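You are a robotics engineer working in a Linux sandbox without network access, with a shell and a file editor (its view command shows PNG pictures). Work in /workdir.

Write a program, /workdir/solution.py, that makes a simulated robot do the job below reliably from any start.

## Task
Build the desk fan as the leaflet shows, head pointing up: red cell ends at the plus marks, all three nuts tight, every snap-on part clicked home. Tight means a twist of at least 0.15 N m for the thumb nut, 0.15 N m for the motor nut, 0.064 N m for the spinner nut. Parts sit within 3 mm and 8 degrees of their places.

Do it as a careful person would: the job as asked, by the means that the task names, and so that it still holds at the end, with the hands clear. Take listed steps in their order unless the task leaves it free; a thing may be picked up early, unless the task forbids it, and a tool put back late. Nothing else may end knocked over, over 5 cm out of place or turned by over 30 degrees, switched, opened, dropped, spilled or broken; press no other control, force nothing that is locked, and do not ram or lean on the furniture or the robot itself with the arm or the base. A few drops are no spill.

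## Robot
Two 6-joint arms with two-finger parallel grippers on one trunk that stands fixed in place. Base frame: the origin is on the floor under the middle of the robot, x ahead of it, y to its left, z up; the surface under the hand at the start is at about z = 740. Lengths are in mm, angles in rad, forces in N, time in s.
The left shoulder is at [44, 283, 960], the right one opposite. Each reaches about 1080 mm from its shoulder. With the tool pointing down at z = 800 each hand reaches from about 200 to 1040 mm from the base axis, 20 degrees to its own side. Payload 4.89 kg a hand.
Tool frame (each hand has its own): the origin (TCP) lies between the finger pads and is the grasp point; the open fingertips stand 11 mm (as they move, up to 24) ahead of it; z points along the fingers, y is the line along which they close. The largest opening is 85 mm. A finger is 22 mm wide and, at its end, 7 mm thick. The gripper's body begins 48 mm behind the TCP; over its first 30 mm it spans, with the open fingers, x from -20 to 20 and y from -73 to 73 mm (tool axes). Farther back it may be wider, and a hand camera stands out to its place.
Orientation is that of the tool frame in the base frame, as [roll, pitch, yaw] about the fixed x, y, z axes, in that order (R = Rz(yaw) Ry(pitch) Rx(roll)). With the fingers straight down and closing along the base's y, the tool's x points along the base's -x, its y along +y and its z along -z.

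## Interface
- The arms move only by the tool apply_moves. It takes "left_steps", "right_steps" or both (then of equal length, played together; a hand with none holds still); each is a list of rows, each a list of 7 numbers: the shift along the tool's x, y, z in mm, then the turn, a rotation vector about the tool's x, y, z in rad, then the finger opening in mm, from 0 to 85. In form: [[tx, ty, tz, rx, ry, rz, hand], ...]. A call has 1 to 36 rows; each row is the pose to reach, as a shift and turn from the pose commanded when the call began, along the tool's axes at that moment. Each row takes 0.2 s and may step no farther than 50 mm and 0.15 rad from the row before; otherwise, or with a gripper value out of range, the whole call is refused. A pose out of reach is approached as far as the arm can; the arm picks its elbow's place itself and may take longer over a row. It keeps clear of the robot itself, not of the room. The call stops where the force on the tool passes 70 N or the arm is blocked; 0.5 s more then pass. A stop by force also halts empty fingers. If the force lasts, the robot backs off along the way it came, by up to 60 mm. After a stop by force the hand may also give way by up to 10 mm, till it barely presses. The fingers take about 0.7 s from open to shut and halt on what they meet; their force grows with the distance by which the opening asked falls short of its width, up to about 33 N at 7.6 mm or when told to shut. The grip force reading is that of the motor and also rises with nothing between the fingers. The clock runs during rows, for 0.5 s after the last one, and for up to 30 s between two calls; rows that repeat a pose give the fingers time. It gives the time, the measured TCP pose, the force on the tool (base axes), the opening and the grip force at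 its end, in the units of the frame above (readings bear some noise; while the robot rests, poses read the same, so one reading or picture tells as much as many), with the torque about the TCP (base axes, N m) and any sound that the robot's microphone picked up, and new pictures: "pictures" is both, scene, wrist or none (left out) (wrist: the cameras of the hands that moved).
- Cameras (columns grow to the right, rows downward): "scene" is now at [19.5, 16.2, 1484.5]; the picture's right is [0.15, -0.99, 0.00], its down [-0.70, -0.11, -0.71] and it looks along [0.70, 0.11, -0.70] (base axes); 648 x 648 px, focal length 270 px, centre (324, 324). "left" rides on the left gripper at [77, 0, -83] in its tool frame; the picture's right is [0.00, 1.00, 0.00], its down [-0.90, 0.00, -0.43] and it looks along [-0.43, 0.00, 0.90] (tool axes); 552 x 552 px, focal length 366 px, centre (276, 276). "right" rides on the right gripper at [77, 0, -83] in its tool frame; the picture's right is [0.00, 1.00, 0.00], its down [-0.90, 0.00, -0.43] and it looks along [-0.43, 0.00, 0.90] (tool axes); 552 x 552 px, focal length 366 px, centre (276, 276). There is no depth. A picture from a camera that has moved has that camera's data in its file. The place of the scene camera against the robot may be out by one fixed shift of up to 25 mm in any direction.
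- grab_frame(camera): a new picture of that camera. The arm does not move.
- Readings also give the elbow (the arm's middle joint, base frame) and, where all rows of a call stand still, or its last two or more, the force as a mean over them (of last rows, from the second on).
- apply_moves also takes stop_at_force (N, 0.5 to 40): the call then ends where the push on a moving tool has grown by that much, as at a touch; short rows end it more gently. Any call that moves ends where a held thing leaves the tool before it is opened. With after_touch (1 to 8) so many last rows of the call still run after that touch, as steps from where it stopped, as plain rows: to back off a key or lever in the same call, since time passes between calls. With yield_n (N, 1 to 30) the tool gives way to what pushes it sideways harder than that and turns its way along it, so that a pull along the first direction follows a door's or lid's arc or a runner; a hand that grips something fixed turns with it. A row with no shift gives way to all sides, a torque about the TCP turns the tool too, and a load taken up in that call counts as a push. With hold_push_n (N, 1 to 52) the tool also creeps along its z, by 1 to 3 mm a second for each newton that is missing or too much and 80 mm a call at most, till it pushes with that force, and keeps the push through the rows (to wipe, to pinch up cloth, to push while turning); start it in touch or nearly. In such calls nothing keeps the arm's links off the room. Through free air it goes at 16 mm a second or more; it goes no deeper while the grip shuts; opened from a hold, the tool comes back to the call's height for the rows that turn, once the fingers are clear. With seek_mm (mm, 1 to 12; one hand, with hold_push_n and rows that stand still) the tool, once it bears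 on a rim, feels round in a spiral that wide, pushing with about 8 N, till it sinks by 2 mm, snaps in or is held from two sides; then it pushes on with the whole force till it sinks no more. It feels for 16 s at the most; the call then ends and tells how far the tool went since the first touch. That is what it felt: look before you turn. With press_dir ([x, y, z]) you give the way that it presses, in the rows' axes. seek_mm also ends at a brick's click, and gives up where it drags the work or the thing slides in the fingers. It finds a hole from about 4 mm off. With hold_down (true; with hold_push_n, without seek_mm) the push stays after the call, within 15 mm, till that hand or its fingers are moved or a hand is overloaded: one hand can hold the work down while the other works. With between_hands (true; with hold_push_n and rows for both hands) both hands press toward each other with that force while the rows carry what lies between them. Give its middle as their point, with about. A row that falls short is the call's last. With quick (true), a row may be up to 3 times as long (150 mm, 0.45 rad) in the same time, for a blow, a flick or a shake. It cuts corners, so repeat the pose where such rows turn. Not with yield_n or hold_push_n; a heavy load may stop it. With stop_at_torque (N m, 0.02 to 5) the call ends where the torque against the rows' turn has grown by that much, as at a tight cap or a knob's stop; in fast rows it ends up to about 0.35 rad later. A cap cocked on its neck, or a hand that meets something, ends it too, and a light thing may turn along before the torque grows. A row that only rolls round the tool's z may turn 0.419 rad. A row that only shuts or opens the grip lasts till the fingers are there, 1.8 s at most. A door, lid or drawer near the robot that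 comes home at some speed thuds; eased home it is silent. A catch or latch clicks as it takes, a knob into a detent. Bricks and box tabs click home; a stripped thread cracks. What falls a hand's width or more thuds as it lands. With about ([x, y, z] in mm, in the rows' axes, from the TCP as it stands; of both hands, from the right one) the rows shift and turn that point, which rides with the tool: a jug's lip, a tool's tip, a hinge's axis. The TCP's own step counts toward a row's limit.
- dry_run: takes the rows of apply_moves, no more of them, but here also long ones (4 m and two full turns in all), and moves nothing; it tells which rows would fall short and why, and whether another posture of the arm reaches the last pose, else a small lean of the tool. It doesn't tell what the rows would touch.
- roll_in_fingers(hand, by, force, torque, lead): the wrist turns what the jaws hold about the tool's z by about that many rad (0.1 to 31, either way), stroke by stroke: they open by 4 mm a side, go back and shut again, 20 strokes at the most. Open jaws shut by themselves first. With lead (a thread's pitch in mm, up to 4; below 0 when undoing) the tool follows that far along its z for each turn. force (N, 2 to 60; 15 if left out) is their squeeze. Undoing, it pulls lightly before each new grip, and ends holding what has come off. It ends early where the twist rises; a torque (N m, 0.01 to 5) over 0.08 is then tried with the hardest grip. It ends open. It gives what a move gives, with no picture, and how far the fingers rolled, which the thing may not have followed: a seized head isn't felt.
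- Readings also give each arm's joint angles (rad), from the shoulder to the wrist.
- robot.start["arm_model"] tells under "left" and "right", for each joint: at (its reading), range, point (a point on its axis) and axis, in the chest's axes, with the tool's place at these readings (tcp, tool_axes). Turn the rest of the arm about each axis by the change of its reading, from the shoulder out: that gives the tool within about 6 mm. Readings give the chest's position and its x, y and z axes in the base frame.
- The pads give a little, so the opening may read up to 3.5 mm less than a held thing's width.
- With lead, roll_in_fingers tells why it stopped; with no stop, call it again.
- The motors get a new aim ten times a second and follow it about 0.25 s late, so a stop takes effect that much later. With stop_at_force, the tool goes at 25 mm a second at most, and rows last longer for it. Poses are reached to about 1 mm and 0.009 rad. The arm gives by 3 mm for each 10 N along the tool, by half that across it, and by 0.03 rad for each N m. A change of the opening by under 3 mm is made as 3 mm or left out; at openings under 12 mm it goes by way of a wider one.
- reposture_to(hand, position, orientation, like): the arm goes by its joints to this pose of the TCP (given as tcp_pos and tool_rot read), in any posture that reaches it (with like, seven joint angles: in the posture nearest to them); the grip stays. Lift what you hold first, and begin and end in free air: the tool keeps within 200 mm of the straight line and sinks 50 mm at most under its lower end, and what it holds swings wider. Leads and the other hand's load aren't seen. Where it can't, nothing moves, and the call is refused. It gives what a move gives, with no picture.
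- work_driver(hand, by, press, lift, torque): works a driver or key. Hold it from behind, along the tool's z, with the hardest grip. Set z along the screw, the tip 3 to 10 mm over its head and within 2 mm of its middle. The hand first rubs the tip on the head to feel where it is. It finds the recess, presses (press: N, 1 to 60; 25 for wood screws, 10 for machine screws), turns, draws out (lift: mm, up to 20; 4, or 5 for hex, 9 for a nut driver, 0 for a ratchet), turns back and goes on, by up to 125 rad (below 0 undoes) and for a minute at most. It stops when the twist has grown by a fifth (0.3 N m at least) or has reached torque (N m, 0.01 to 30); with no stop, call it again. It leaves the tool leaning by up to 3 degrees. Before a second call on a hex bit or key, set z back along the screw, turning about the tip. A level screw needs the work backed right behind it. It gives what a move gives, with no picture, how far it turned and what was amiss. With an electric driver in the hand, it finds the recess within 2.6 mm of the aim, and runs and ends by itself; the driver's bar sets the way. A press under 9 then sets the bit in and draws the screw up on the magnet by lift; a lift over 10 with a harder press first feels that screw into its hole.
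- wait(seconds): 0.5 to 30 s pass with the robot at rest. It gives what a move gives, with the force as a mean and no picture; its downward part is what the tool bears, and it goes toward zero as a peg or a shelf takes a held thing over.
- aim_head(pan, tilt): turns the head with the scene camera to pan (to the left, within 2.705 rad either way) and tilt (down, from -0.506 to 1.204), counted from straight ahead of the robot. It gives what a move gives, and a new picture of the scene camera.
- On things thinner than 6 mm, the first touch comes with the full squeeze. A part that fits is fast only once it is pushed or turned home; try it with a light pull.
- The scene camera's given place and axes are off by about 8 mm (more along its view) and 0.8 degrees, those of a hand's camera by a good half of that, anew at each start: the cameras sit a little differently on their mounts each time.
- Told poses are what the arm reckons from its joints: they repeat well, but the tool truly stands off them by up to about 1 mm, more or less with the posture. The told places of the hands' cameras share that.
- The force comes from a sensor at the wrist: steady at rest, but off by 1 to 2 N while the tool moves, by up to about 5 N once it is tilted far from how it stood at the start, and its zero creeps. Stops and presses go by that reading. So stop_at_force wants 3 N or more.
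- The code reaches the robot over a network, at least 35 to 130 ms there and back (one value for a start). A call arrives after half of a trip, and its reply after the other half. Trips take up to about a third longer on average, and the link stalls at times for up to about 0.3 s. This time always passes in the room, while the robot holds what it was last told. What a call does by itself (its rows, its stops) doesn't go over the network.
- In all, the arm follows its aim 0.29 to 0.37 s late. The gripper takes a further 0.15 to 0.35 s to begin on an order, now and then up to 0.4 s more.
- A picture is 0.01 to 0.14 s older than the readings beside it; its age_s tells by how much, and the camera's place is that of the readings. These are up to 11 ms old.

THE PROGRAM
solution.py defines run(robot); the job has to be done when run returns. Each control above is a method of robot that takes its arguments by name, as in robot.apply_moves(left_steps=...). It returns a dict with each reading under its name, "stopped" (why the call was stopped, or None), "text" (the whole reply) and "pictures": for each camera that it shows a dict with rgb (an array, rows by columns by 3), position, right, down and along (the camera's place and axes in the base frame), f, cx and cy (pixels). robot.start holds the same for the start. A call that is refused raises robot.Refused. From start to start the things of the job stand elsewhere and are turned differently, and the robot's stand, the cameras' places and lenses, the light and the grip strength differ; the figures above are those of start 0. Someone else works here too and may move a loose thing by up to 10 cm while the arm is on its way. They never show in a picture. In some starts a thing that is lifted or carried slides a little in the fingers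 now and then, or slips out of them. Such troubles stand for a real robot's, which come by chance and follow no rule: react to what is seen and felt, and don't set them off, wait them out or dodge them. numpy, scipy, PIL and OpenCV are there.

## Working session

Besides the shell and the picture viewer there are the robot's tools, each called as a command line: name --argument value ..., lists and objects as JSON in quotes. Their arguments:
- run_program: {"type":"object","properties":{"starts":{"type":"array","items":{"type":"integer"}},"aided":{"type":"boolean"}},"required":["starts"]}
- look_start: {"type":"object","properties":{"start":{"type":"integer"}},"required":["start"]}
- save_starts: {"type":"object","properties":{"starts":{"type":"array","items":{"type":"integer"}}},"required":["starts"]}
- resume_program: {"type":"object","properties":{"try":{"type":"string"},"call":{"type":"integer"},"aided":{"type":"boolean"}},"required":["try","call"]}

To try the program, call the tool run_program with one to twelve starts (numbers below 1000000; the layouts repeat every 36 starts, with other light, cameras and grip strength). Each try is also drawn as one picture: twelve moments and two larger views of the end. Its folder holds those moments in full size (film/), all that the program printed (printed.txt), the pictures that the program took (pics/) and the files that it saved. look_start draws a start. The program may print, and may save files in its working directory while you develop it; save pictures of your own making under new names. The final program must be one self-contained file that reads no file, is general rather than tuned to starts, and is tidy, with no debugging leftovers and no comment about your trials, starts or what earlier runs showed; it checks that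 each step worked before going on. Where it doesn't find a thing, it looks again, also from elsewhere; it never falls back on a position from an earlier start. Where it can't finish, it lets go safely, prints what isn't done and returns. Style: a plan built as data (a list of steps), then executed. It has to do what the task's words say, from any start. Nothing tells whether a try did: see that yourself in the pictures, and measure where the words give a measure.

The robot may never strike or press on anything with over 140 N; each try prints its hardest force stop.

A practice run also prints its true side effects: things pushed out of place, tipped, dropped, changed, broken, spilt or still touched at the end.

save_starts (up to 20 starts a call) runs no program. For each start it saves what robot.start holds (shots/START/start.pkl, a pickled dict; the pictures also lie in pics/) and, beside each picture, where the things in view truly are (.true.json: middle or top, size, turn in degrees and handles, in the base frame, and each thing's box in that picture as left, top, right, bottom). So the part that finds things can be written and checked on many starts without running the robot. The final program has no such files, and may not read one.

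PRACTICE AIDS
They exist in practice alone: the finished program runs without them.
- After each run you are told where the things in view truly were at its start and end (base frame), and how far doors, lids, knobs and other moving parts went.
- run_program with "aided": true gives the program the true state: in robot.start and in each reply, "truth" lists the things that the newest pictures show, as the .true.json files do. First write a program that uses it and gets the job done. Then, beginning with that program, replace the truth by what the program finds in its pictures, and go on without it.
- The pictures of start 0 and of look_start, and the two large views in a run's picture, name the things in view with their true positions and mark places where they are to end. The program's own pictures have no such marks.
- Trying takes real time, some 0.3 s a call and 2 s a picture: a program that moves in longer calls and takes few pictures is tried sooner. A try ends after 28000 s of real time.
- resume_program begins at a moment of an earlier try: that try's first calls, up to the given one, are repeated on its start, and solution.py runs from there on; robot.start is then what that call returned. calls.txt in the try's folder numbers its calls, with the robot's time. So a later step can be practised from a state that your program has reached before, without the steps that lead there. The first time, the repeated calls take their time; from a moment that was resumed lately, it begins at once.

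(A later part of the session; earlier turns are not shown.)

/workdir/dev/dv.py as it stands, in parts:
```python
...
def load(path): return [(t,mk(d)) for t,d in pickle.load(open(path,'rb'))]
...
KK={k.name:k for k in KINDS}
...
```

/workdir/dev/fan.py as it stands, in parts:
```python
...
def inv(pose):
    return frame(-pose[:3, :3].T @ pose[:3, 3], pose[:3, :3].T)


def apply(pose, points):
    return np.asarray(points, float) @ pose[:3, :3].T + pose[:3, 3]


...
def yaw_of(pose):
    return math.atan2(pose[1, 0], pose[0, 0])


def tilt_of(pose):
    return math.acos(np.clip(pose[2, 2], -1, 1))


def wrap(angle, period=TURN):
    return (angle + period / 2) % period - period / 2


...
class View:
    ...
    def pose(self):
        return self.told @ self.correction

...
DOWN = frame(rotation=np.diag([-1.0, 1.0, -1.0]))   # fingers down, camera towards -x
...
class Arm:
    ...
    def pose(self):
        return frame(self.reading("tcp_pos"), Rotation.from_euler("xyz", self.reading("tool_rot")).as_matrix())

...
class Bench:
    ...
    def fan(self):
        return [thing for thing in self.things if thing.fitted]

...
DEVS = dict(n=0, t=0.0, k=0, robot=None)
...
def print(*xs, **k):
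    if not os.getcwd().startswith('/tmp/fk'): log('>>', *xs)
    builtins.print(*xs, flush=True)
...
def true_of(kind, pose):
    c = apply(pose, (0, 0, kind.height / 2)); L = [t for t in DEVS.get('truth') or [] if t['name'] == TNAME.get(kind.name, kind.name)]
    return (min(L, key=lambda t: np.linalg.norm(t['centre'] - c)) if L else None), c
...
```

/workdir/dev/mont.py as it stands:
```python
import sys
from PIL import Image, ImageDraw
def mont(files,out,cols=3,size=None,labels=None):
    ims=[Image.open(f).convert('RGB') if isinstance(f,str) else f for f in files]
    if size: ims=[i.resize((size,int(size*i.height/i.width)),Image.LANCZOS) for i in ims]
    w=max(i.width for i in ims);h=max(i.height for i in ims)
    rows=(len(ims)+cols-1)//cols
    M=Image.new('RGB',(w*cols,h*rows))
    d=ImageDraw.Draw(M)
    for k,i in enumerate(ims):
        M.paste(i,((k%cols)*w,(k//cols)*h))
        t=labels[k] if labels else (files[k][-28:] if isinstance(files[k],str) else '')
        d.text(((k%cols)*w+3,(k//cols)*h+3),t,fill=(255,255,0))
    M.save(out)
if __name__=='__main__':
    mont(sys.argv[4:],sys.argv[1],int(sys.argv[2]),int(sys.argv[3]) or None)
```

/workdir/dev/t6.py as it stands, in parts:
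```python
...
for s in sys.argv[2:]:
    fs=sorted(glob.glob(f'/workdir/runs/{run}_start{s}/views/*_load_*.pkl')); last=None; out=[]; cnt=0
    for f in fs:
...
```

run_program --starts '[1,8,9,10,11,12,13,14,15,16,17,18]' --aided true

```text
start 1: the program ran to its end; ended at 1191 s after 562 calls; force stops 0; side effects: none; picture: runs/014_start1/film.png
truly, at the start (base frame, mm): round fan base middle [639.0, 186.0, 772.0], turned -85.0 degrees; steel ballast middle [501.0, 255.0, 750.0], turned 112.0 degrees; long cell middle [593.0, 697.0, 749.0], turned 115.0 degrees; long cell middle [552.0, 613.0, 749.0], turned 0.0 degrees; fan yoke middle [738.0, 446.0, 781.0], turned 50.0 degrees; motor guard middle [575.0, -11.0, 769.0], turned -96.0 degrees; large motor middle [648.0, -167.0, 774.0], turned 69.0 degrees; large rotor middle [855.0, 638.0, 751.0], turned -83.0 degrees; domed guard middle [822.0, -160.0, 759.0], turned 7.0 degrees; speed board middle [816.0, 311.0, 755.0], turned 60.0 degrees; base deck middle [536.0, 380.0, 750.0], turned -87.0 degrees; thumb nut middle [507.0, 155.0, 748.0], turned 57.0 degrees; pivot cap middle [811.0, 195.0, 748.0], turned -97.0 degrees; pivot cap middle [786.0, 147.0, 748.0], turned -121.0 degrees; motor nut middle [722.0, -21.0, 749.0], turned -91.0 degrees; spinner nut middle [574.0, -215.0, 748.0], turned 88.0 degrees
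truly, at the end (base frame, mm): round fan base middle [639.0, 187.0, 772.0], turned -85.0 degrees; fan yoke middle [639.0, 187.0, 823.0], turned -84.0 degrees; motor guard middle [639.0, 188.0, 845.0], turned -84.0 degrees; large motor middle [648.0, -167.0, 774.0], turned 69.0 degrees; large rotor middle [855.0, 638.0, 751.0], turned -83.0 degrees; domed guard middle [822.0, -160.0, 759.0], turned 7.0 degrees; base deck middle [639.0, 187.0, 776.0], turned -84.0 degrees; speed knob middle [596.0, 183.0, 781.0], turned -83.0 degrees; pivot cap middle [658.0, 105.0, 867.0], turned 92.0 degrees; pivot cap middle [631.0, 273.0, 866.0], turned 96.0 degrees; motor nut middle [722.0, -21.0, 749.0], turned -91.0 degrees; spinner nut middle [574.0, -215.0, 748.0], turned 88.0 degrees; hub plug middle [797.0, 57.0, 748.0], turned -45.0 degrees; cell holder middle [542.0, 530.0, 750.0], turned -87.0 degrees
The speed knob does not go in yet.
The pivot cap has slid in the fingers.
The pivot cap does not go in yet.
The pivot cap does not go in yet.
The pivot cap does not go in yet.
The pivot cap does not go in yet.
The pivot cap does not go in yet.
The pivot cap does not go in yet.
second pivot cap: the pivot cap does not go in.
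The pivot cap has slid in the fingers.
pivot caps pushed home: the pivot cap does not sit on its seat.
pivot caps pushed home: there is no room to take the pivot cap that way.
pivot caps pushed home: the fingers did not close on the pivot cap.
pivot caps pushed home: there is no room to take the pivot cap that way.
pivot caps pushed home: the fingers did not close on the pivot cap.
Not done: pivot caps pushed home, motor, motor nut, rotor, spinner nut, domed guard, first push pin, second push pin, push pins pushed home, hub plug, pivot caps still home.

start 8: the program ran to its end; ended at 936 s after 569 calls; force stops 0; side effects: none; picture: runs/014_start8/film.png
truly, at the start (base frame, mm): round fan base middle [735.0, 124.0, 772.0], turned -83.0 degrees; steel ballast middle [605.0, 184.0, 750.0], turned -86.0 degrees; long cell middle [580.0, 590.0, 749.0], turned 22.0 degrees; long cell middle [571.0, 467.0, 749.0], turned 103.0 degrees; fan yoke middle [782.0, 326.0, 781.0], turned -90.0 degrees; motor guard middle [670.0, -66.0, 769.0], turned -92.0 degrees; large motor middle [860.0, 142.0, 774.0], turned -166.0 degrees; large rotor middle [794.0, 579.0, 751.0], turned -9.0 degrees; domed guard middle [948.0, -209.0, 759.0], turned -165.0 degrees; speed board middle [902.0, 232.0, 755.0], turned 0.0 degrees; base deck middle [641.0, 304.0, 750.0], turned -89.0 degrees; speed knob middle [879.0, 387.0, 747.0], turned -110.0 degrees; thumb nut middle [593.0, 73.0, 748.0], turned -160.0 degrees; pivot cap middle [815.0, -131.0, 748.0], turned 165.0 degrees; pivot cap middle [925.0, 310.0, 748.0], turned 138.0 degrees; motor nut middle [832.0, -21.0, 749.0], turned -157.0 degrees
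truly, at the end (base frame, mm): round fan base middle [735.0, 123.0, 772.0], turned -83.0 degrees; fan yoke middle [782.0, 326.0, 781.0], turned -90.0 degrees; motor guard middle [670.0, -66.0, 769.0], turned -92.0 degrees; large motor middle [860.0, 142.0, 774.0], turned -166.0 degrees; large rotor middle [794.0, 579.0, 751.0], turned -9.0 degrees; domed guard middle [948.0, -209.0, 759.0], turned -165.0 degrees; speed board middle [693.0, 118.0, 768.0], turned -82.0 degrees; base deck middle [735.0, 124.0, 784.0], turned -96.0 degrees; speed knob middle [879.0, 387.0, 747.0], turned -110.0 degrees; thumb nut middle [593.0, 73.0, 748.0], turned -160.0 degrees; pivot cap middle [815.0, -131.0, 748.0], turned 165.0 degrees; pivot cap middle [925.0, 310.0, 748.0], turned 138.0 degrees; motor nut middle [832.0, -21.0, 749.0], turned -157.0 degrees; spinner nut middle [777.0, -197.0, 748.0], turned -21.0 degrees; guard rivet middle [761.0, 469.0, 751.0], turned 143.0 degrees; hub plug middle [916.0, 54.0, 748.0], turned 47.0 degrees
deck: the deck slipped out of the fingers.
deck: the deck is not to be seen.
deck: the deck is not to be seen.
deck: the deck is not to be seen.
deck: the deck is not to be seen.
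Not done: deck, speed knob, far parts fetched, yoke, thumb nut, motor guard, first pivot cap, second pivot cap, pivot caps pushed home, motor, motor nut, rotor, spinner nut, domed guard, first push pin, second push pin, push pins pushed home, hub plug, pivot caps still home.

start 9: the program ran to its end; ended at 1870 s after 853 calls; force stops 0; side effects: none; picture: runs/014_start9/film.png
truly, at the start (base frame, mm): round fan base middle [711.0, 140.0, 772.0], turned -91.0 degrees; steel ballast middle [586.0, 159.0, 750.0], turned 137.0 degrees; long cell middle [619.0, 592.0, 749.0], turned 8.0 degrees; long cell middle [643.0, 477.0, 757.0], turned 1.0 degrees; fan yoke middle [844.0, 250.0, 781.0], turned -100.0 degrees; motor guard middle [651.0, -44.0, 769.0], turned -87.0 degrees; large motor middle [814.0, 7.0, 774.0], turned 103.0 degrees; large rotor middle [920.0, 538.0, 751.0], turned 57.0 degrees; domed guard middle [931.0, -295.0, 759.0], turned -72.0 degrees; speed board middle [1037.0, 367.0, 755.0], turned -37.0 degrees; base deck middle [653.0, 315.0, 750.0], turned -80.0 degrees; speed knob middle [948.0, 392.0, 747.0], turned -27.0 degrees; thumb nut middle [582.0, 101.0, 748.0], turned 61.0 degrees; pivot cap middle [893.0, -103.0, 748.0], turned 71.0 degrees; pivot cap middle [938.0, -9.0, 748.0], turned -92.0 degrees; motor nut middle [801.0, -104.0, 749.0], turned 72.0 degrees
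truly, at the end (base frame, mm): round fan base middle [714.0, 138.0, 772.0], turned -91.0 degrees; fan yoke middle [714.0, 139.0, 823.0], turned 88.0 degrees; motor guard middle [715.0, 139.0, 845.0], turned -92.0 degrees; large rotor middle [714.0, 141.0, 864.0], turned 16.0 degrees; domed guard middle [715.0, 139.0, 889.0], turned -92.0 degrees; base deck middle [714.0, 138.0, 776.0], turned -91.0 degrees; speed knob middle [671.0, 139.0, 781.0], turned -91.0 degrees; pivot cap middle [718.0, 225.0, 864.0], turned 87.0 degrees; pivot cap middle [711.0, 53.0, 864.0], turned -92.0 degrees; motor nut middle [715.0, 139.0, 843.0], turned 87.0 degrees; guard rivet middle [632.0, 142.0, 878.0], turned -9.0 degrees; guard rivet middle [798.0, 135.0, 878.0], turned -147.0 degrees; hub plug middle [715.0, 139.0, 907.0], turned -108.0 degrees; cell holder middle [643.0, 481.0, 750.0], turned -89.0 degrees
The speed knob does not go in yet.
far parts fetched: the pivot cap is no longer where it was.
The fan is built.

start 10: the program ran to its end; ended at 1807 s after 818 calls; force stops 0; side effects: none; picture: runs/014_start10/film.png
truly, at the start (base frame, mm): round fan base middle [811.0, 19.0, 772.0], turned -91.0 degrees; steel ballast middle [676.0, 65.0, 750.0], turned -32.0 degrees; long cell middle [757.0, 381.0, 754.0], turned -176.0 degrees; long cell middle [606.0, 394.0, 749.0], turned -114.0 degrees; fan yoke middle [873.0, 219.0, 781.0], turned -84.0 degrees; motor guard middle [722.0, -170.0, 769.0], turned -86.0 degrees; large motor middle [790.0, 175.0, 774.0], turned -171.0 degrees; large rotor middle [949.0, 452.0, 751.0], turned -175.0 degrees; domed guard middle [1050.0, -329.0, 759.0], turned -150.0 degrees; speed board middle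 [954.0, 287.0, 755.0], turned 146.0 degrees; base deck middle [655.0, 247.0, 750.0], turned 80.0 degrees; speed knob middle [937.0, 230.0, 747.0], turned -5.0 degrees; thumb nut middle [620.0, 19.0, 748.0], turned 77.0 degrees; pivot cap middle [940.0, 107.0, 748.0], turned 147.0 degrees; pivot cap middle [929.0, -4.0, 748.0], turned 111.0 degrees; motor nut middle [940.0, -74.0, 749.0], turned 33.0 degrees
truly, at the end (base frame, mm): round fan base middle [812.0, 18.0, 772.0], turned -91.0 degrees; fan yoke middle [812.0, 18.0, 823.0], turned -91.0 degrees; motor guard middle [812.0, 19.0, 845.0], turned -91.0 degrees; large rotor middle [810.0, 18.0, 864.0], turned 125.0 degrees; domed guard middle [812.0, 19.0, 889.0], turned -91.0 degrees; base deck middle [812.0, 18.0, 776.0], turned -91.0 degrees; speed knob middle [769.0, 19.0, 781.0], turned -91.0 degrees; pivot cap middle [810.0, -68.0, 864.0], turned 89.0 degrees; pivot cap middle [814.0, 104.0, 864.0], turned 89.0 degrees; motor nut middle [812.0, 19.0, 843.0], turned 35.0 degrees; guard rivet middle [895.0, 17.0, 878.0], turned 156.0 degrees; guard rivet middle [729.0, 21.0, 878.0], turned 51.0 degrees; hub plug middle [812.0, 19.0, 907.0], turned 152.0 degrees; cell holder middle [691.0, 421.0, 750.0], turned -92.0 degrees
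The cell has slid in the fingers.
The motor has slid in the fingers.
The fan is built.

start 11: the program ran to its end; ended at 1452 s after 694 calls; force stops 0; side effects: none; picture: runs/014_start11/film.png
truly, at the start (base frame, mm): round fan base middle [697.0, 85.0, 772.0], turned -90.0 degrees; steel ballast middle [560.0, 118.0, 750.0], turned 2.0 degrees; long cell middle [629.0, 591.0, 749.0], turned -135.0 degrees; long cell middle [542.0, 530.0, 749.0], turned 58.0 degrees; fan yoke middle [735.0, 271.0, 781.0], turned -96.0 degrees; motor guard middle [597.0, -110.0, 769.0], turned -10.0 degrees; large motor middle [816.0, 133.0, 774.0], turned -146.0 degrees; large rotor middle [876.0, 541.0, 751.0], turned 19.0 degrees; domed guard middle [712.0, -359.0, 759.0], turned 172.0 degrees; speed board middle [861.0, 298.0, 755.0], turned 89.0 degrees; base deck middle [583.0, 260.0, 750.0], turned 68.0 degrees; speed knob middle [810.0, 194.0, 747.0], turned -153.0 degrees; thumb nut middle [544.0, 55.0, 748.0], turned 174.0 degrees; pivot cap middle [934.0, 412.0, 748.0], turned -45.0 degrees; pivot cap middle [832.0, -54.0, 748.0], turned -162.0 degrees; motor nut middle [799.0, -145.0, 749.0], turned 7.0 degrees
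truly, at the end (base frame, mm): round fan base middle [697.0, 85.0, 772.0], turned -93.0 degrees; fan yoke middle [697.0, 86.0, 823.0], turned 83.0 degrees; motor guard middle [697.0, 86.0, 845.0], turned 83.0 degrees; large motor middle [816.0, 137.0, 774.0], turned -146.0 degrees; large rotor middle [876.0, 541.0, 751.0], turned 19.0 degrees; domed guard middle [712.0, -359.0, 759.0], turned 172.0 degrees; base deck middle [697.0, 85.0, 776.0], turned -97.0 degrees; speed knob middle [654.0, 88.0, 781.0], turned -96.0 degrees; pivot cap middle [708.0, 171.0, 864.0], turned -97.0 degrees; pivot cap middle [686.0, 0.0, 864.0], turned -97.0 degrees; motor nut middle [799.0, -145.0, 749.0], turned 7.0 degrees; spinner nut middle [594.0, -278.0, 748.0], turned 165.0 degrees; guard rivet middle [840.0, 253.0, 751.0], turned 84.0 degrees; hub plug middle [833.0, -213.0, 748.0], turned -125.0 degrees; cell holder middle [592.0, 430.0, 750.0], turned -87.0 degrees
first cell: the cell slipped out of the fingers.
The deck does not go in yet.
The speed knob does not go in yet.
The speed knob does not go in yet.
The speed knob does not go in yet.
The speed knob does not go in yet.
The speed knob does not go in yet.
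The speed knob does not go in yet.
speed knob: the speed knob does not go in.
The speed knob does not go in yet.
The speed knob does not go in yet.
The speed knob does not go in yet.
The speed knob does not go in yet.
The speed knob does not go in yet.
The pivot cap has slid in the fingers.
motor: the fingers do not hold the motor as they should.
motor: the fingers do not hold the motor as they should.
motor: the fingers do not hold the motor as they should.
motor: the fingers do not hold the motor as they should.
motor: the fingers do not hold the motor as they should.
Not done: motor, motor nut, rotor, spinner nut, domed guard, first push pin, second push pin, push pins pushed home, hub plug, pivot caps still home.

start 12: the program ran to its end; ended at 1896 s after 862 calls; force stops 0; side effects: none; picture: runs/014_start12/film.png
truly, at the start (base frame, mm): round fan base middle [777.0, -30.0, 772.0], turned -93.0 degrees; steel ballast middle [656.0, 66.0, 750.0], turned 104.0 degrees; long cell middle [649.0, 449.0, 749.0], turned 36.0 degrees; long cell middle [610.0, 327.0, 749.0], turned -117.0 degrees; fan yoke middle [794.0, 161.0, 781.0], turned -105.0 degrees; motor guard middle [704.0, -220.0, 769.0], turned -90.0 degrees; large motor middle [659.0, -10.0, 774.0], turned 168.0 degrees; large rotor middle [837.0, 368.0, 751.0], turned -73.0 degrees; domed guard middle [941.0, -478.0, 759.0], turned -22.0 degrees; speed board middle [890.0, 238.0, 755.0], turned -57.0 degrees; base deck middle [659.0, 186.0, 750.0], turned -85.0 degrees; speed knob middle [1028.0, 263.0, 747.0], turned 119.0 degrees; thumb nut middle [631.0, -85.0, 748.0], turned 87.0 degrees; pivot cap middle [984.0, 36.0, 748.0], turned 133.0 degrees; pivot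 cap middle [924.0, -20.0, 748.0], turned 140.0 degrees; motor nut middle [936.0, -151.0, 749.0], turned 150.0 degrees
truly, at the end (base frame, mm): round fan base middle [780.0, -30.0, 772.0], turned -96.0 degrees; fan yoke middle [779.0, -30.0, 823.0], turned 83.0 degrees; motor guard middle [779.0, -30.0, 845.0], turned -97.0 degrees; large rotor middle [782.0, -31.0, 864.0], turned -96.0 degrees; domed guard middle [778.0, -30.0, 889.0], turned 83.0 degrees; base deck middle [780.0, -30.0, 776.0], turned -96.0 degrees; speed knob middle [737.0, -26.0, 781.0], turned -96.0 degrees; pivot cap middle [790.0, 55.0, 864.0], turned 83.0 degrees; pivot cap middle [769.0, -115.0, 864.0], turned -97.0 degrees; motor nut middle [779.0, -30.0, 843.0], turned 175.0 degrees; guard rivet middle [861.0, -40.0, 878.0], turned -42.0 degrees; guard rivet middle [697.0, -20.0, 878.0], turned -88.0 degrees; hub plug middle [778.0, -30.0, 907.0], turned -118.0 degrees; cell holder middle [692.0, 330.0, 750.0], turned -87.0 degrees
second pivot cap: the fingers did not close on the pivot cap.
second pivot cap: the pivot cap is no longer where it was.
The pivot cap is fast, but does not look as it should.
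The fan is built.

start 13: the program ran to its end; ended at 1360 s after 633 calls; force stops 0; side effects: none; picture: runs/014_start13/film.png
truly, at the start (base frame, mm): round fan base middle [765.0, 30.0, 772.0], turned -103.0 degrees; steel ballast middle [851.0, 254.0, 750.0], turned 98.0 degrees; long cell middle [713.0, 524.0, 749.0], turned -56.0 degrees; long cell middle [754.0, 440.0, 749.0], turned 28.0 degrees; fan yoke middle [785.0, 224.0, 781.0], turned -94.0 degrees; motor guard middle [683.0, -175.0, 769.0], turned -86.0 degrees; large motor middle [824.0, -118.0, 774.0], turned 78.0 degrees; large rotor middle [943.0, 449.0, 751.0], turned -43.0 degrees; domed guard middle [945.0, -400.0, 759.0], turned -38.0 degrees; speed board middle [919.0, 216.0, 755.0], turned 16.0 degrees; base deck middle [637.0, 214.0, 750.0], turned -80.0 degrees; speed knob middle [863.0, 154.0, 747.0], turned -143.0 degrees; thumb nut middle [594.0, 4.0, 748.0], turned 39.0 degrees; pivot cap middle [926.0, 132.0, 748.0], turned -70.0 degrees; pivot cap middle [948.0, 6.0, 748.0], turned -178.0 degrees; motor nut middle [845.0, -214.0, 749.0], turned -163.0 degrees
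truly, at the end (base frame, mm): round fan base middle [768.0, 30.0, 772.0], turned -103.0 degrees; fan yoke middle [768.0, 30.0, 823.0], turned -103.0 degrees; motor guard middle [768.0, 30.0, 845.0], turned -103.0 degrees; large motor middle [824.0, -118.0, 774.0], turned 78.0 degrees; large rotor middle [943.0, 449.0, 751.0], turned -43.0 degrees; domed guard middle [945.0, -400.0, 759.0], turned -38.0 degrees; base deck middle [768.0, 30.0, 776.0], turned -103.0 degrees; speed knob middle [726.0, 39.0, 781.0], turned -103.0 degrees; pivot cap middle [788.0, 113.0, 866.0], turned -103.0 degrees; pivot cap middle [730.0, 269.0, 748.0], turned -179.0 degrees; motor nut middle [845.0, -214.0, 749.0], turned -163.0 degrees; spinner nut middle [780.0, -357.0, 748.0], turned 162.0 degrees; hub plug middle [891.0, -44.0, 748.0], turned 101.0 degrees; cell holder middle [642.0, 380.0, 750.0], turned -87.0 degrees
ballast: the fingers did not close on the ballast.
ballast: the ballast is no longer where it was.
The speed board does not go in yet.
The speed board does not go in yet.
The speed board does not go in yet.
The deck has slid in the fingers.
far parts fetched: the pivot cap slipped out of the fingers.
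The motor guard has slid in the fingers.
The pivot cap does not go in yet.
The pivot cap does not go in yet.
The pivot cap does not go in yet.
The pivot cap does not go in yet.
The pivot cap does not go in yet.
The pivot cap does not go in yet.
first pivot cap: the pivot cap does not go in.
Trouble: the pivot cap slipped out of the fingers.
first pivot cap: the pivot cap is no longer where it was.
second pivot cap: the pivot cap is no longer where it was.
second pivot cap: no hand can take the pivot cap.
second pivot cap: no hand can take the pivot cap.
second pivot cap: no hand can take the pivot cap.
second pivot cap: no hand can take the pivot cap.
Not done: second pivot cap, pivot caps pushed home, motor, motor nut, rotor, spinner nut, domed guard, first push pin, second push pin, push pins pushed home, hub plug, pivot caps still home.

start 14: the program ran to its end; ended at 697 s after 351 calls; force stops 0; side effects: none; picture: runs/014_start14/film.png
truly, at the start (base frame, mm): round fan base middle [733.0, 30.0, 772.0], turned -90.0 degrees; steel ballast middle [549.0, 237.0, 750.0], turned 89.0 degrees; long cell middle [663.0, 421.0, 757.0], turned 2.0 degrees; long cell middle [630.0, 516.0, 749.0], turned -50.0 degrees; fan yoke middle [787.0, 229.0, 781.0], turned -84.0 degrees; motor guard middle [605.0, -175.0, 769.0], turned 4.0 degrees; large motor middle [915.0, -13.0, 774.0], turned 110.0 degrees; large rotor middle [901.0, 475.0, 751.0], turned 160.0 degrees; domed guard middle [897.0, -402.0, 759.0], turned 37.0 degrees; speed board middle [890.0, 50.0, 755.0], turned 163.0 degrees; base deck middle [659.0, 222.0, 750.0], turned -94.0 degrees; speed knob middle [875.0, 221.0, 747.0], turned 84.0 degrees; thumb nut middle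 [623.0, 5.0, 748.0], turned -113.0 degrees; pivot cap middle [885.0, 128.0, 748.0], turned -170.0 degrees; pivot cap middle [583.0, 83.0, 748.0], turned -141.0 degrees; motor nut middle [784.0, -172.0, 749.0], turned 115.0 degrees
truly, at the end (base frame, mm): round fan base middle [734.0, 31.0, 772.0], turned -90.0 degrees; fan yoke middle [787.0, 229.0, 781.0], turned -84.0 degrees; motor guard middle [605.0, -175.0, 769.0], turned 4.0 degrees; large motor middle [915.0, -13.0, 774.0], turned 110.0 degrees; large rotor middle [901.0, 475.0, 751.0], turned 160.0 degrees; domed guard middle [897.0, -402.0, 759.0], turned 37.0 degrees; base deck middle [734.0, 31.0, 776.0], turned -90.0 degrees; speed knob middle [859.0, 228.0, 752.0], turned 4.0 degrees; thumb nut middle [623.0, 5.0, 748.0], turned -113.0 degrees; pivot cap middle [885.0, 128.0, 748.0], turned -170.0 degrees; pivot cap middle [583.0, 83.0, 748.0], turned -141.0 degrees; motor nut middle [784.0, -172.0, 749.0], turned 115.0 degrees; spinner nut middle [607.0, -422.0, 748.0], turned 98.0 degrees; hub plug middle [921.0, -162.0, 748.0], turned -164.0 degrees; cell holder middle [664.0, 387.0, 750.0], turned -88.0 degrees
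speed knob: the speed knob slipped out of the fingers.
speed knob: the speed knob is no longer where it was.
speed knob: the speed knob is no longer where it was.
speed knob: the speed knob is no longer where it was.
speed knob: the speed knob is no longer where it was.
Not done: speed knob, far parts fetched, yoke, thumb nut, motor guard, first pivot cap, second pivot cap, pivot caps pushed home, motor, motor nut, rotor, spinner nut, domed guard, first push pin, second push pin, push pins pushed home, hub plug, pivot caps still home.

start 15: the program ran to its end; ended at 1745 s after 808 calls; force stops 0; side effects: none; picture: runs/014_start15/film.png
truly, at the start (base frame, mm): round fan base middle [799.0, 137.0, 772.0], turned -94.0 degrees; steel ballast middle [664.0, 206.0, 750.0], turned 164.0 degrees; long cell middle [703.0, 640.0, 749.0], turned 134.0 degrees; long cell middle [655.0, 483.0, 753.0], turned 11.0 degrees; fan yoke middle [855.0, 354.0, 781.0], turned 84.0 degrees; motor guard middle [722.0, -70.0, 769.0], turned -86.0 degrees; large motor middle [858.0, -1.0, 774.0], turned -41.0 degrees; large rotor middle [1002.0, 582.0, 751.0], turned 81.0 degrees; domed guard middle [873.0, -303.0, 759.0], turned 86.0 degrees; speed board middle [960.0, 386.0, 755.0], turned -9.0 degrees; base deck middle [703.0, 316.0, 750.0], turned -88.0 degrees; speed knob middle [962.0, 321.0, 747.0], turned 139.0 degrees; thumb nut middle [620.0, 66.0, 748.0], turned -137.0 degrees; pivot cap middle [982.0, 269.0, 748.0], turned 110.0 degrees; pivot cap middle [924.0, 231.0, 748.0], turned -141.0 degrees; motor nut middle [886.0, -124.0, 749.0], turned -96.0 degrees
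truly, at the end (base frame, mm): round fan base middle [805.0, 137.0, 772.0], turned -88.0 degrees; fan yoke middle [805.0, 137.0, 823.0], turned -89.0 degrees; motor guard middle [805.0, 137.0, 845.0], turned -89.0 degrees; large rotor middle [803.0, 137.0, 864.0], turned 91.0 degrees; domed guard middle [805.0, 137.0, 889.0], turned 91.0 degrees; base deck middle [805.0, 137.0, 776.0], turned -88.0 degrees; speed knob middle [762.0, 135.0, 781.0], turned -88.0 degrees; pivot cap middle [803.0, 223.0, 864.0], turned 91.0 degrees; pivot cap middle [806.0, 51.0, 864.0], turned -89.0 degrees; motor nut middle [805.0, 137.0, 843.0], turned -95.0 degrees; guard rivet middle [722.0, 136.0, 878.0], turned -71.0 degrees; guard rivet middle [888.0, 138.0, 878.0], turned -34.0 degrees; hub plug middle [805.0, 137.0, 907.0], turned 166.0 degrees; cell holder middle [728.0, 486.0, 750.0], turned -88.0 degrees
speed knob: the fingers did not close on the speed knob.
speed knob: the speed knob is no longer where it was.
The fan is built.

start 16: the program ran to its end; ended at 1900 s after 869 calls; force stops 0; side effects: none; picture: runs/014_start16/film.png
truly, at the start (base frame, mm): round fan base middle [641.0, -11.0, 772.0], turned -88.0 degrees; steel ballast middle [468.0, 33.0, 750.0], turned -7.0 degrees; long cell middle [528.0, 354.0, 757.0], turned -1.0 degrees; long cell middle [527.0, 316.0, 757.0], turned -1.0 degrees; fan yoke middle [687.0, 196.0, 781.0], turned -90.0 degrees; motor guard middle [610.0, -222.0, 769.0], turned -94.0 degrees; large motor middle [531.0, -28.0, 774.0], turned -42.0 degrees; large rotor middle [804.0, 443.0, 751.0], turned 9.0 degrees; domed guard middle [677.0, -458.0, 759.0], turned 32.0 degrees; speed board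 middle [839.0, 199.0, 755.0], turned -30.0 degrees; base deck middle [573.0, 166.0, 750.0], turned -83.0 degrees; speed knob middle [750.0, -86.0, 747.0], turned -28.0 degrees; thumb nut middle [495.0, -88.0, 748.0], turned 167.0 degrees; pivot cap middle [829.0, 131.0, 748.0], turned -105.0 degrees; pivot cap middle [797.0, 86.0, 748.0], turned -63.0 degrees; motor nut middle [820.0, -236.0, 749.0], turned -69.0 degrees
truly, at the end (base frame, mm): round fan base middle [644.0, -10.0, 772.0], turned -89.0 degrees; fan yoke middle [644.0, -11.0, 823.0], turned -91.0 degrees; motor guard middle [644.0, -11.0, 845.0], turned -91.0 degrees; large rotor middle [646.0, -9.0, 864.0], turned -18.0 degrees; domed guard middle [644.0, -12.0, 889.0], turned 89.0 degrees; base deck middle [644.0, -10.0, 776.0], turned -90.0 degrees; speed knob middle [601.0, -11.0, 781.0], turned -90.0 degrees; pivot cap middle [642.0, -97.0, 864.0], turned 89.0 degrees; pivot cap middle [645.0, 75.0, 864.0], turned -91.0 degrees; motor nut middle [644.0, -11.0, 843.0], turned -38.0 degrees; guard rivet middle [727.0, -13.0, 878.0], turned 169.0 degrees; guard rivet middle [561.0, -10.0, 878.0], turned 169.0 degrees; hub plug middle [644.0, -12.0, 907.0], turned 55.0 degrees; cell holder middle [527.0, 320.0, 750.0], turned -91.0 degrees
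first cell: the cell slipped out of the fingers.
deck: the fingers did not close on the deck.
Trouble: the right arm was stopped: stopped in row 3 (right hand): the held thing left the tool; the commanded pose is now the measured one.
deck: the deck is no longer where it was.
The fan is built.

start 17: the program ran to its end; ended at 487 s after 194 calls; force stops 0; side effects: none; picture: runs/014_start17/film.png
truly, at the start (base frame, mm): round fan base middle [760.0, 125.0, 772.0], turned -97.0 degrees; steel ballast middle [628.0, 193.0, 750.0], turned -73.0 degrees; long cell middle [626.0, 401.0, 749.0], turned -30.0 degrees; long cell middle [613.0, 563.0, 749.0], turned -48.0 degrees; fan yoke middle [836.0, 359.0, 781.0], turned -92.0 degrees; motor guard middle [704.0, -94.0, 769.0], turned -86.0 degrees; large motor middle [907.0, 79.0, 774.0], turned -134.0 degrees; large rotor middle [1001.0, 572.0, 751.0], turned -23.0 degrees; domed guard middle [799.0, -310.0, 759.0], turned 179.0 degrees; speed board middle [949.0, 339.0, 755.0], turned 1.0 degrees; base deck middle [690.0, 312.0, 750.0], turned -90.0 degrees; speed knob middle [1089.0, 332.0, 747.0], turned -4.0 degrees; thumb nut middle [619.0, 49.0, 748.0], turned 109.0 degrees; pivot cap middle [888.0, 187.0, 748.0], turned -37.0 degrees; pivot cap middle [964.0, 115.0, 748.0], turned -29.0 degrees; motor nut middle [870.0, 4.0, 749.0], turned -93.0 degrees
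truly, at the end (base frame, mm): round fan base middle [761.0, 127.0, 772.0], turned -97.0 degrees; fan yoke middle [836.0, 359.0, 781.0], turned -92.0 degrees; motor guard middle [704.0, -94.0, 769.0], turned -86.0 degrees; large motor middle [907.0, 79.0, 774.0], turned -134.0 degrees; large rotor middle [1001.0, 572.0, 751.0], turned -23.0 degrees; domed guard middle [799.0, -310.0, 759.0], turned 179.0 degrees; speed board middle [718.0, 132.0, 768.0], turned -97.0 degrees; base deck middle [761.0, 127.0, 776.0], turned -97.0 degrees; thumb nut middle [619.0, 49.0, 748.0], turned 109.0 degrees; pivot cap middle [888.0, 187.0, 748.0], turned -37.0 degrees; pivot cap middle [964.0, 115.0, 748.0], turned -29.0 degrees; motor nut middle [870.0, 4.0, 749.0], turned -93.0 degrees; spinner nut middle [652.0, -330.0, 748.0], turned 93.0 degrees; hub plug middle [960.0, -49.0, 748.0], turned 106.0 degrees; cell holder middle [715.0, 488.0, 750.0], turned -77.0 degrees
speed knob: no hand can take the speed knob.
speed knob: no hand can take the speed knob.
speed knob: no hand can take the speed knob.
speed knob: no hand can take the speed knob.
speed knob: no hand can take the speed knob.
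Not done: speed knob, far parts fetched, yoke, thumb nut, motor guard, first pivot cap, second pivot cap, pivot caps pushed home, motor, motor nut, rotor, spinner nut, domed guard, first push pin, second push pin, push pins pushed home, hub plug, pivot caps still home.

start 18: the program ran to its end; ended at 2093 s after 937 calls; force stops 0; side effects: none; picture: runs/014_start18/film.png
truly, at the start (base frame, mm): round fan base middle [790.0, 70.0, 772.0], turned -90.0 degrees; steel ballast middle [628.0, 114.0, 750.0], turned -89.0 degrees; long cell middle [632.0, 388.0, 754.0], turned 161.0 degrees; long cell middle [631.0, 457.0, 749.0], turned 91.0 degrees; fan yoke middle [925.0, 214.0, 781.0], turned -81.0 degrees; motor guard middle [722.0, -120.0, 769.0], turned -86.0 degrees; large motor middle [1032.0, -133.0, 774.0], turned -108.0 degrees; large rotor middle [878.0, 567.0, 751.0], turned 106.0 degrees; domed guard middle [845.0, -348.0, 759.0], turned 74.0 degrees; speed board middle [961.0, 439.0, 755.0], turned 5.0 degrees; base deck middle [719.0, 260.0, 750.0], turned -84.0 degrees; speed knob middle [990.0, 253.0, 747.0], turned 10.0 degrees; thumb nut middle [672.0, 34.0, 748.0], turned -149.0 degrees; pivot cap middle [901.0, 406.0, 748.0], turned -74.0 degrees; pivot cap middle [965.0, 78.0, 748.0], turned -166.0 degrees; motor nut middle [936.0, -30.0, 749.0], turned 105.0 degrees
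truly, at the end (base frame, mm): round fan base middle [794.0, 69.0, 772.0], turned -94.0 degrees; fan yoke middle [795.0, 69.0, 823.0], turned -96.0 degrees; motor guard middle [795.0, 69.0, 845.0], turned -96.0 degrees; large rotor middle [792.0, 70.0, 864.0], turned 85.0 degrees; domed guard middle [795.0, 69.0, 889.0], turned 85.0 degrees; base deck middle [794.0, 69.0, 776.0], turned -95.0 degrees; speed knob middle [751.0, 72.0, 781.0], turned -94.0 degrees; pivot cap middle [803.0, 155.0, 864.0], turned -95.0 degrees; pivot cap middle [786.0, -16.0, 864.0], turned -96.0 degrees; motor nut middle [795.0, 69.0, 843.0], turned 82.0 degrees; guard rivet middle [712.0, 77.0, 878.0], turned 96.0 degrees; guard rivet middle [878.0, 61.0, 878.0], turned 76.0 degrees; hub plug middle [795.0, 69.0, 907.0], turned -110.0 degrees; cell holder middle [691.0, 431.0, 750.0], turned -89.0 degrees
The speed board does not go in yet.
The speed board does not go in yet.
The speed board does not go in yet.
The speed board does not go in yet.
The speed board does not go in yet.
The speed board does not go in yet.
speed board: the speed board does not go in.
far parts fetched: the fingers did not close on the motor nut.
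far parts fetched: the motor nut is no longer where it was.
first pivot cap: the fingers do not hold the pivot cap as they should.
The fan is built.
```

```bash
cd /workdir; for s in 8 11 13 14 16; do echo "--- $s"; grep -B4 -A2 "slipped out" runs/014_start$s/log.txt | grep -v "stock\|steady\|^--" | sed 's/  */ /g' | cut -c1-140; done
```

```text
--- 8
 [170] gripped 42.40 off [-0.35 0. -0.18] open 0.95 F[-1.1 0. 0.8] T[-0.04 -0.14 -0.02]
 [171] grip deck [ 0.12 -0.19 0.05] r[-0.1 0.3 -0. ] s0.70/161 TRUE[ 0.2 -0.5 -0.7] t0/0 y0
 [173] ! stopped in row 10 (left hand): the held thing left the tool; the commanded pose is now the measured one
>> deck: the deck slipped out of the fingers.
--- 11
 [94] gripped 18.10 off [ 0.33 -0. 0.15] open 0.95 F[-0.9 -0.1 0. ] T[ 0.01 -0.13 0. ]
 [95] grip cell [-0.27 0.11 -0.4 ] r[ 0. -0. -0.] s0.71/60 TRUE[-0.1 -0.2 1. ] t1/0 y0
 [97] ! stopped in row 9 (left hand): the held thing left the tool; the commanded pose is now the measured one
>> first cell: the cell slipped out of the fingers.
--- 13
 [287] gripped 41.30 off [-0.32 -0. 0.2 ] open 1.01 F[ 1.6 -0.2 0.3] T[-0.03 0.14 0.06]
 [288] grip pivot cap [-0.7 -0. -0.4] r[ 0. -0.4 0. ] s0.70/42 TRUE[-0.1 0.4 -1.2] t0/1 y-1
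 [291] ! stopped in row 8 (left hand): the held thing left the tool; the commanded pose is now the measured one
>> far parts fetched: the pivot cap slipped out of the fingers.
 [510] pushed [ 0.48 -0.34 9.23] F[0.5 0.2 5.7] T[-0.02 0.17 0.02]
>> The pivot cap does not go in yet.
>> first pivot cap: the pivot cap does not go in.
 [512] ! heard: thud | stopped in row 15 (left hand): the held thing left the tool; the commanded pose is now the measured one
>> Trouble: the pivot cap slipped out of the fingers.
--- 14
 [197] gripped 23.50 off [-0.35 0. 0.25] open 0.95 F[0. 0.5 0.4] T[-0.07 0.01 0.02]
 [198] grip speed knob [0.96 0.06 0.1 ] r[-0. -0.1 0.2] s0.80/77 TRUE[ 0.8 -0.3 0.3] t0/0 y0
 [200] ! stopped in row 9 (left hand): the held thing left the tool; the commanded pose is now the measured one
>> speed knob: the speed knob slipped out of the fingers.
--- 16
 [102] gripped 18.40 off [-0.06 0. -0.75] open 5.09 F[-0.2 -0.1 0.8] T[ 0. -0.02 -0.02]
 [103] grip cell [0.23 0.42 0.39] r[0.1 0.4 0.3] s0.73/62 TRUE[ 0.2 -0.3 1.3] t0/1 y-0
 [104] ! stopped in row 5 (left hand): the held thing left the tool; the commanded pose is now the measured one
>> first cell: the cell slipped out of the fingers.
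```

```bash
cd /workdir && cat > dev/t8.py <<'E'
# true in-hand change between grip and load views
from dv import *
import fan
run=sys.argv[1]
for s in sys.argv[2:]:
    fs=sorted(glob.glob(f'/workdir/runs/{run}_start{s}/views/*_load_*.pkl')+glob.glob(f'/workdir/runs/{run}_start{s}/views/*_grip_*.pkl')); out=[]; first=None; tot=0
    for f in fs:
        n=int(f.split('/')[-1][:4]); tag=f.split('/')[-1][5:9]; name=f.split(tag+'_')[1][:-4].replace('_',' '); k=KK[name]
        L=pickle.load(open(f,'rb'))[-1]; fan.DEVS['truth']=L[2]; pose,grip=L[3]
        t,c=fan.true_of(k,pose@grip)
        if not t: out.append(f'{n} {name} no truth'); continue
        p=apply(inv(pose),t['centre']); yaw=wrap(math.radians(t['yaw'])-yaw_of(pose))
        if tag=='grip': first=(p,yaw,t['tilt'],n); prev=first; tot+=1; lean=math.degrees(tilt_of(pose@DOWN)); continue
        d=p-prev[0]; dy=math.degrees(wrap(yaw-prev[1]))
        if np.abs(d).max()>1.6 or abs(dy)>2.5 or (abs(t['tilt']-prev[2])>1 and name!='cell'):
            out.append(f"{n}(+{n-first[3]}) {name}: d{d.round(1)} yaw{dy:.0f} tilt{prev[2]}->{t['tilt']} lean{lean:.0f}")
        prev=(p,yaw,t['tilt'])
    print(s,tot,'lifts:',' | '.join(out).replace('  ',' '))
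E
cd dev; python t8.py 014 1 8 9 10 11 12 13 14 15 16 17 18
```

```text
1 12 lifts: 238(+4) yoke: d[0.3 0.3 2. ] yaw-0 tilt0->2 lean0 | 469(+46) pivot cap: d[-0.6 0.2 2.3] yaw-1 tilt1->1 lean0
8 5 lifts: 
9 16 lifts: 623 spinner nut no truth | 627 spinner nut no truth | 749 push pin no truth | 753 push pin no truth | 774 push pin no truth | 778 push pin no truth | 835 hub plug no truth | 839 hub plug no truth
10 17 lifts: 125(+5) cell: d[-0.4 -0.4 1.6] yaw0 tilt8->2 lean8 | 506(+4) motor: d[0.2 0.4 4.2] yaw-1 tilt0->0 lean0 | 608 spinner nut no truth | 612 spinner nut no truth | 722 push pin no truth | 726 push pin no truth | 746 push pin no truth | 750 push pin no truth | 800 hub plug no truth | 804 hub plug no truth
11 18 lifts: 209(+4) deck: d[0.5 0.6 0.4] yaw-5 tilt0->0 lean0 | 531(+4) pivot cap: d[-0.  0.3 1.9] yaw-0 tilt0->0 lean0
12 18 lifts: 770 push pin no truth | 774 push pin no truth | 794 push pin no truth | 798 push pin no truth | 844 hub plug no truth | 848 hub plug no truth
13 12 lifts: 441(+4) motor guard: d[-0.1 0.  4.1] yaw1 tilt0->1 lean1 | 472(+4) pivot cap: d[-0.7 0.  0.2] yaw-131 tilt90->90 lean0 | 479(+11) pivot cap: d[ 0.3 -0.3 -0.2] yaw-12 tilt90->90 lean0 | 486(+18) pivot cap: d[0.5 0.4 0.5] yaw-28 tilt90->90 lean0 | 500(+32) pivot cap: d[-0.2 0.1 -0. ] yaw121 tilt90->90 lean0 | 507(+39) pivot cap: d[ 0.1 -0.2 -0.7] yaw145 tilt90->90 lean0
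14 6 lifts: 
15 16 lifts: 593 spinner nut no truth | 597 spinner nut no truth | 712 push pin no truth | 716 push pin no truth | 736 push pin no truth | 740 push pin no truth | 790 hub plug no truth | 794 hub plug no truth
16 16 lifts: 657 spinner nut no truth | 661 spinner nut no truth | 766 push pin no truth | 770 push pin no truth | 790 push pin no truth | 794 push pin no truth | 851 hub plug no truth | 855 hub plug no truth
17 5 lifts: 
18 23 lifts: 164(+4) speed board: d[ 0.9 -0.2 0.2] yaw-5 tilt0->0 lean0 | 838 push pin no truth | 862(+4) push pin: d[ 19.5 414.8 148.7] yaw35 tilt0->0 lean10 | 919 hub plug no truth | 923 hub plug no truth
```

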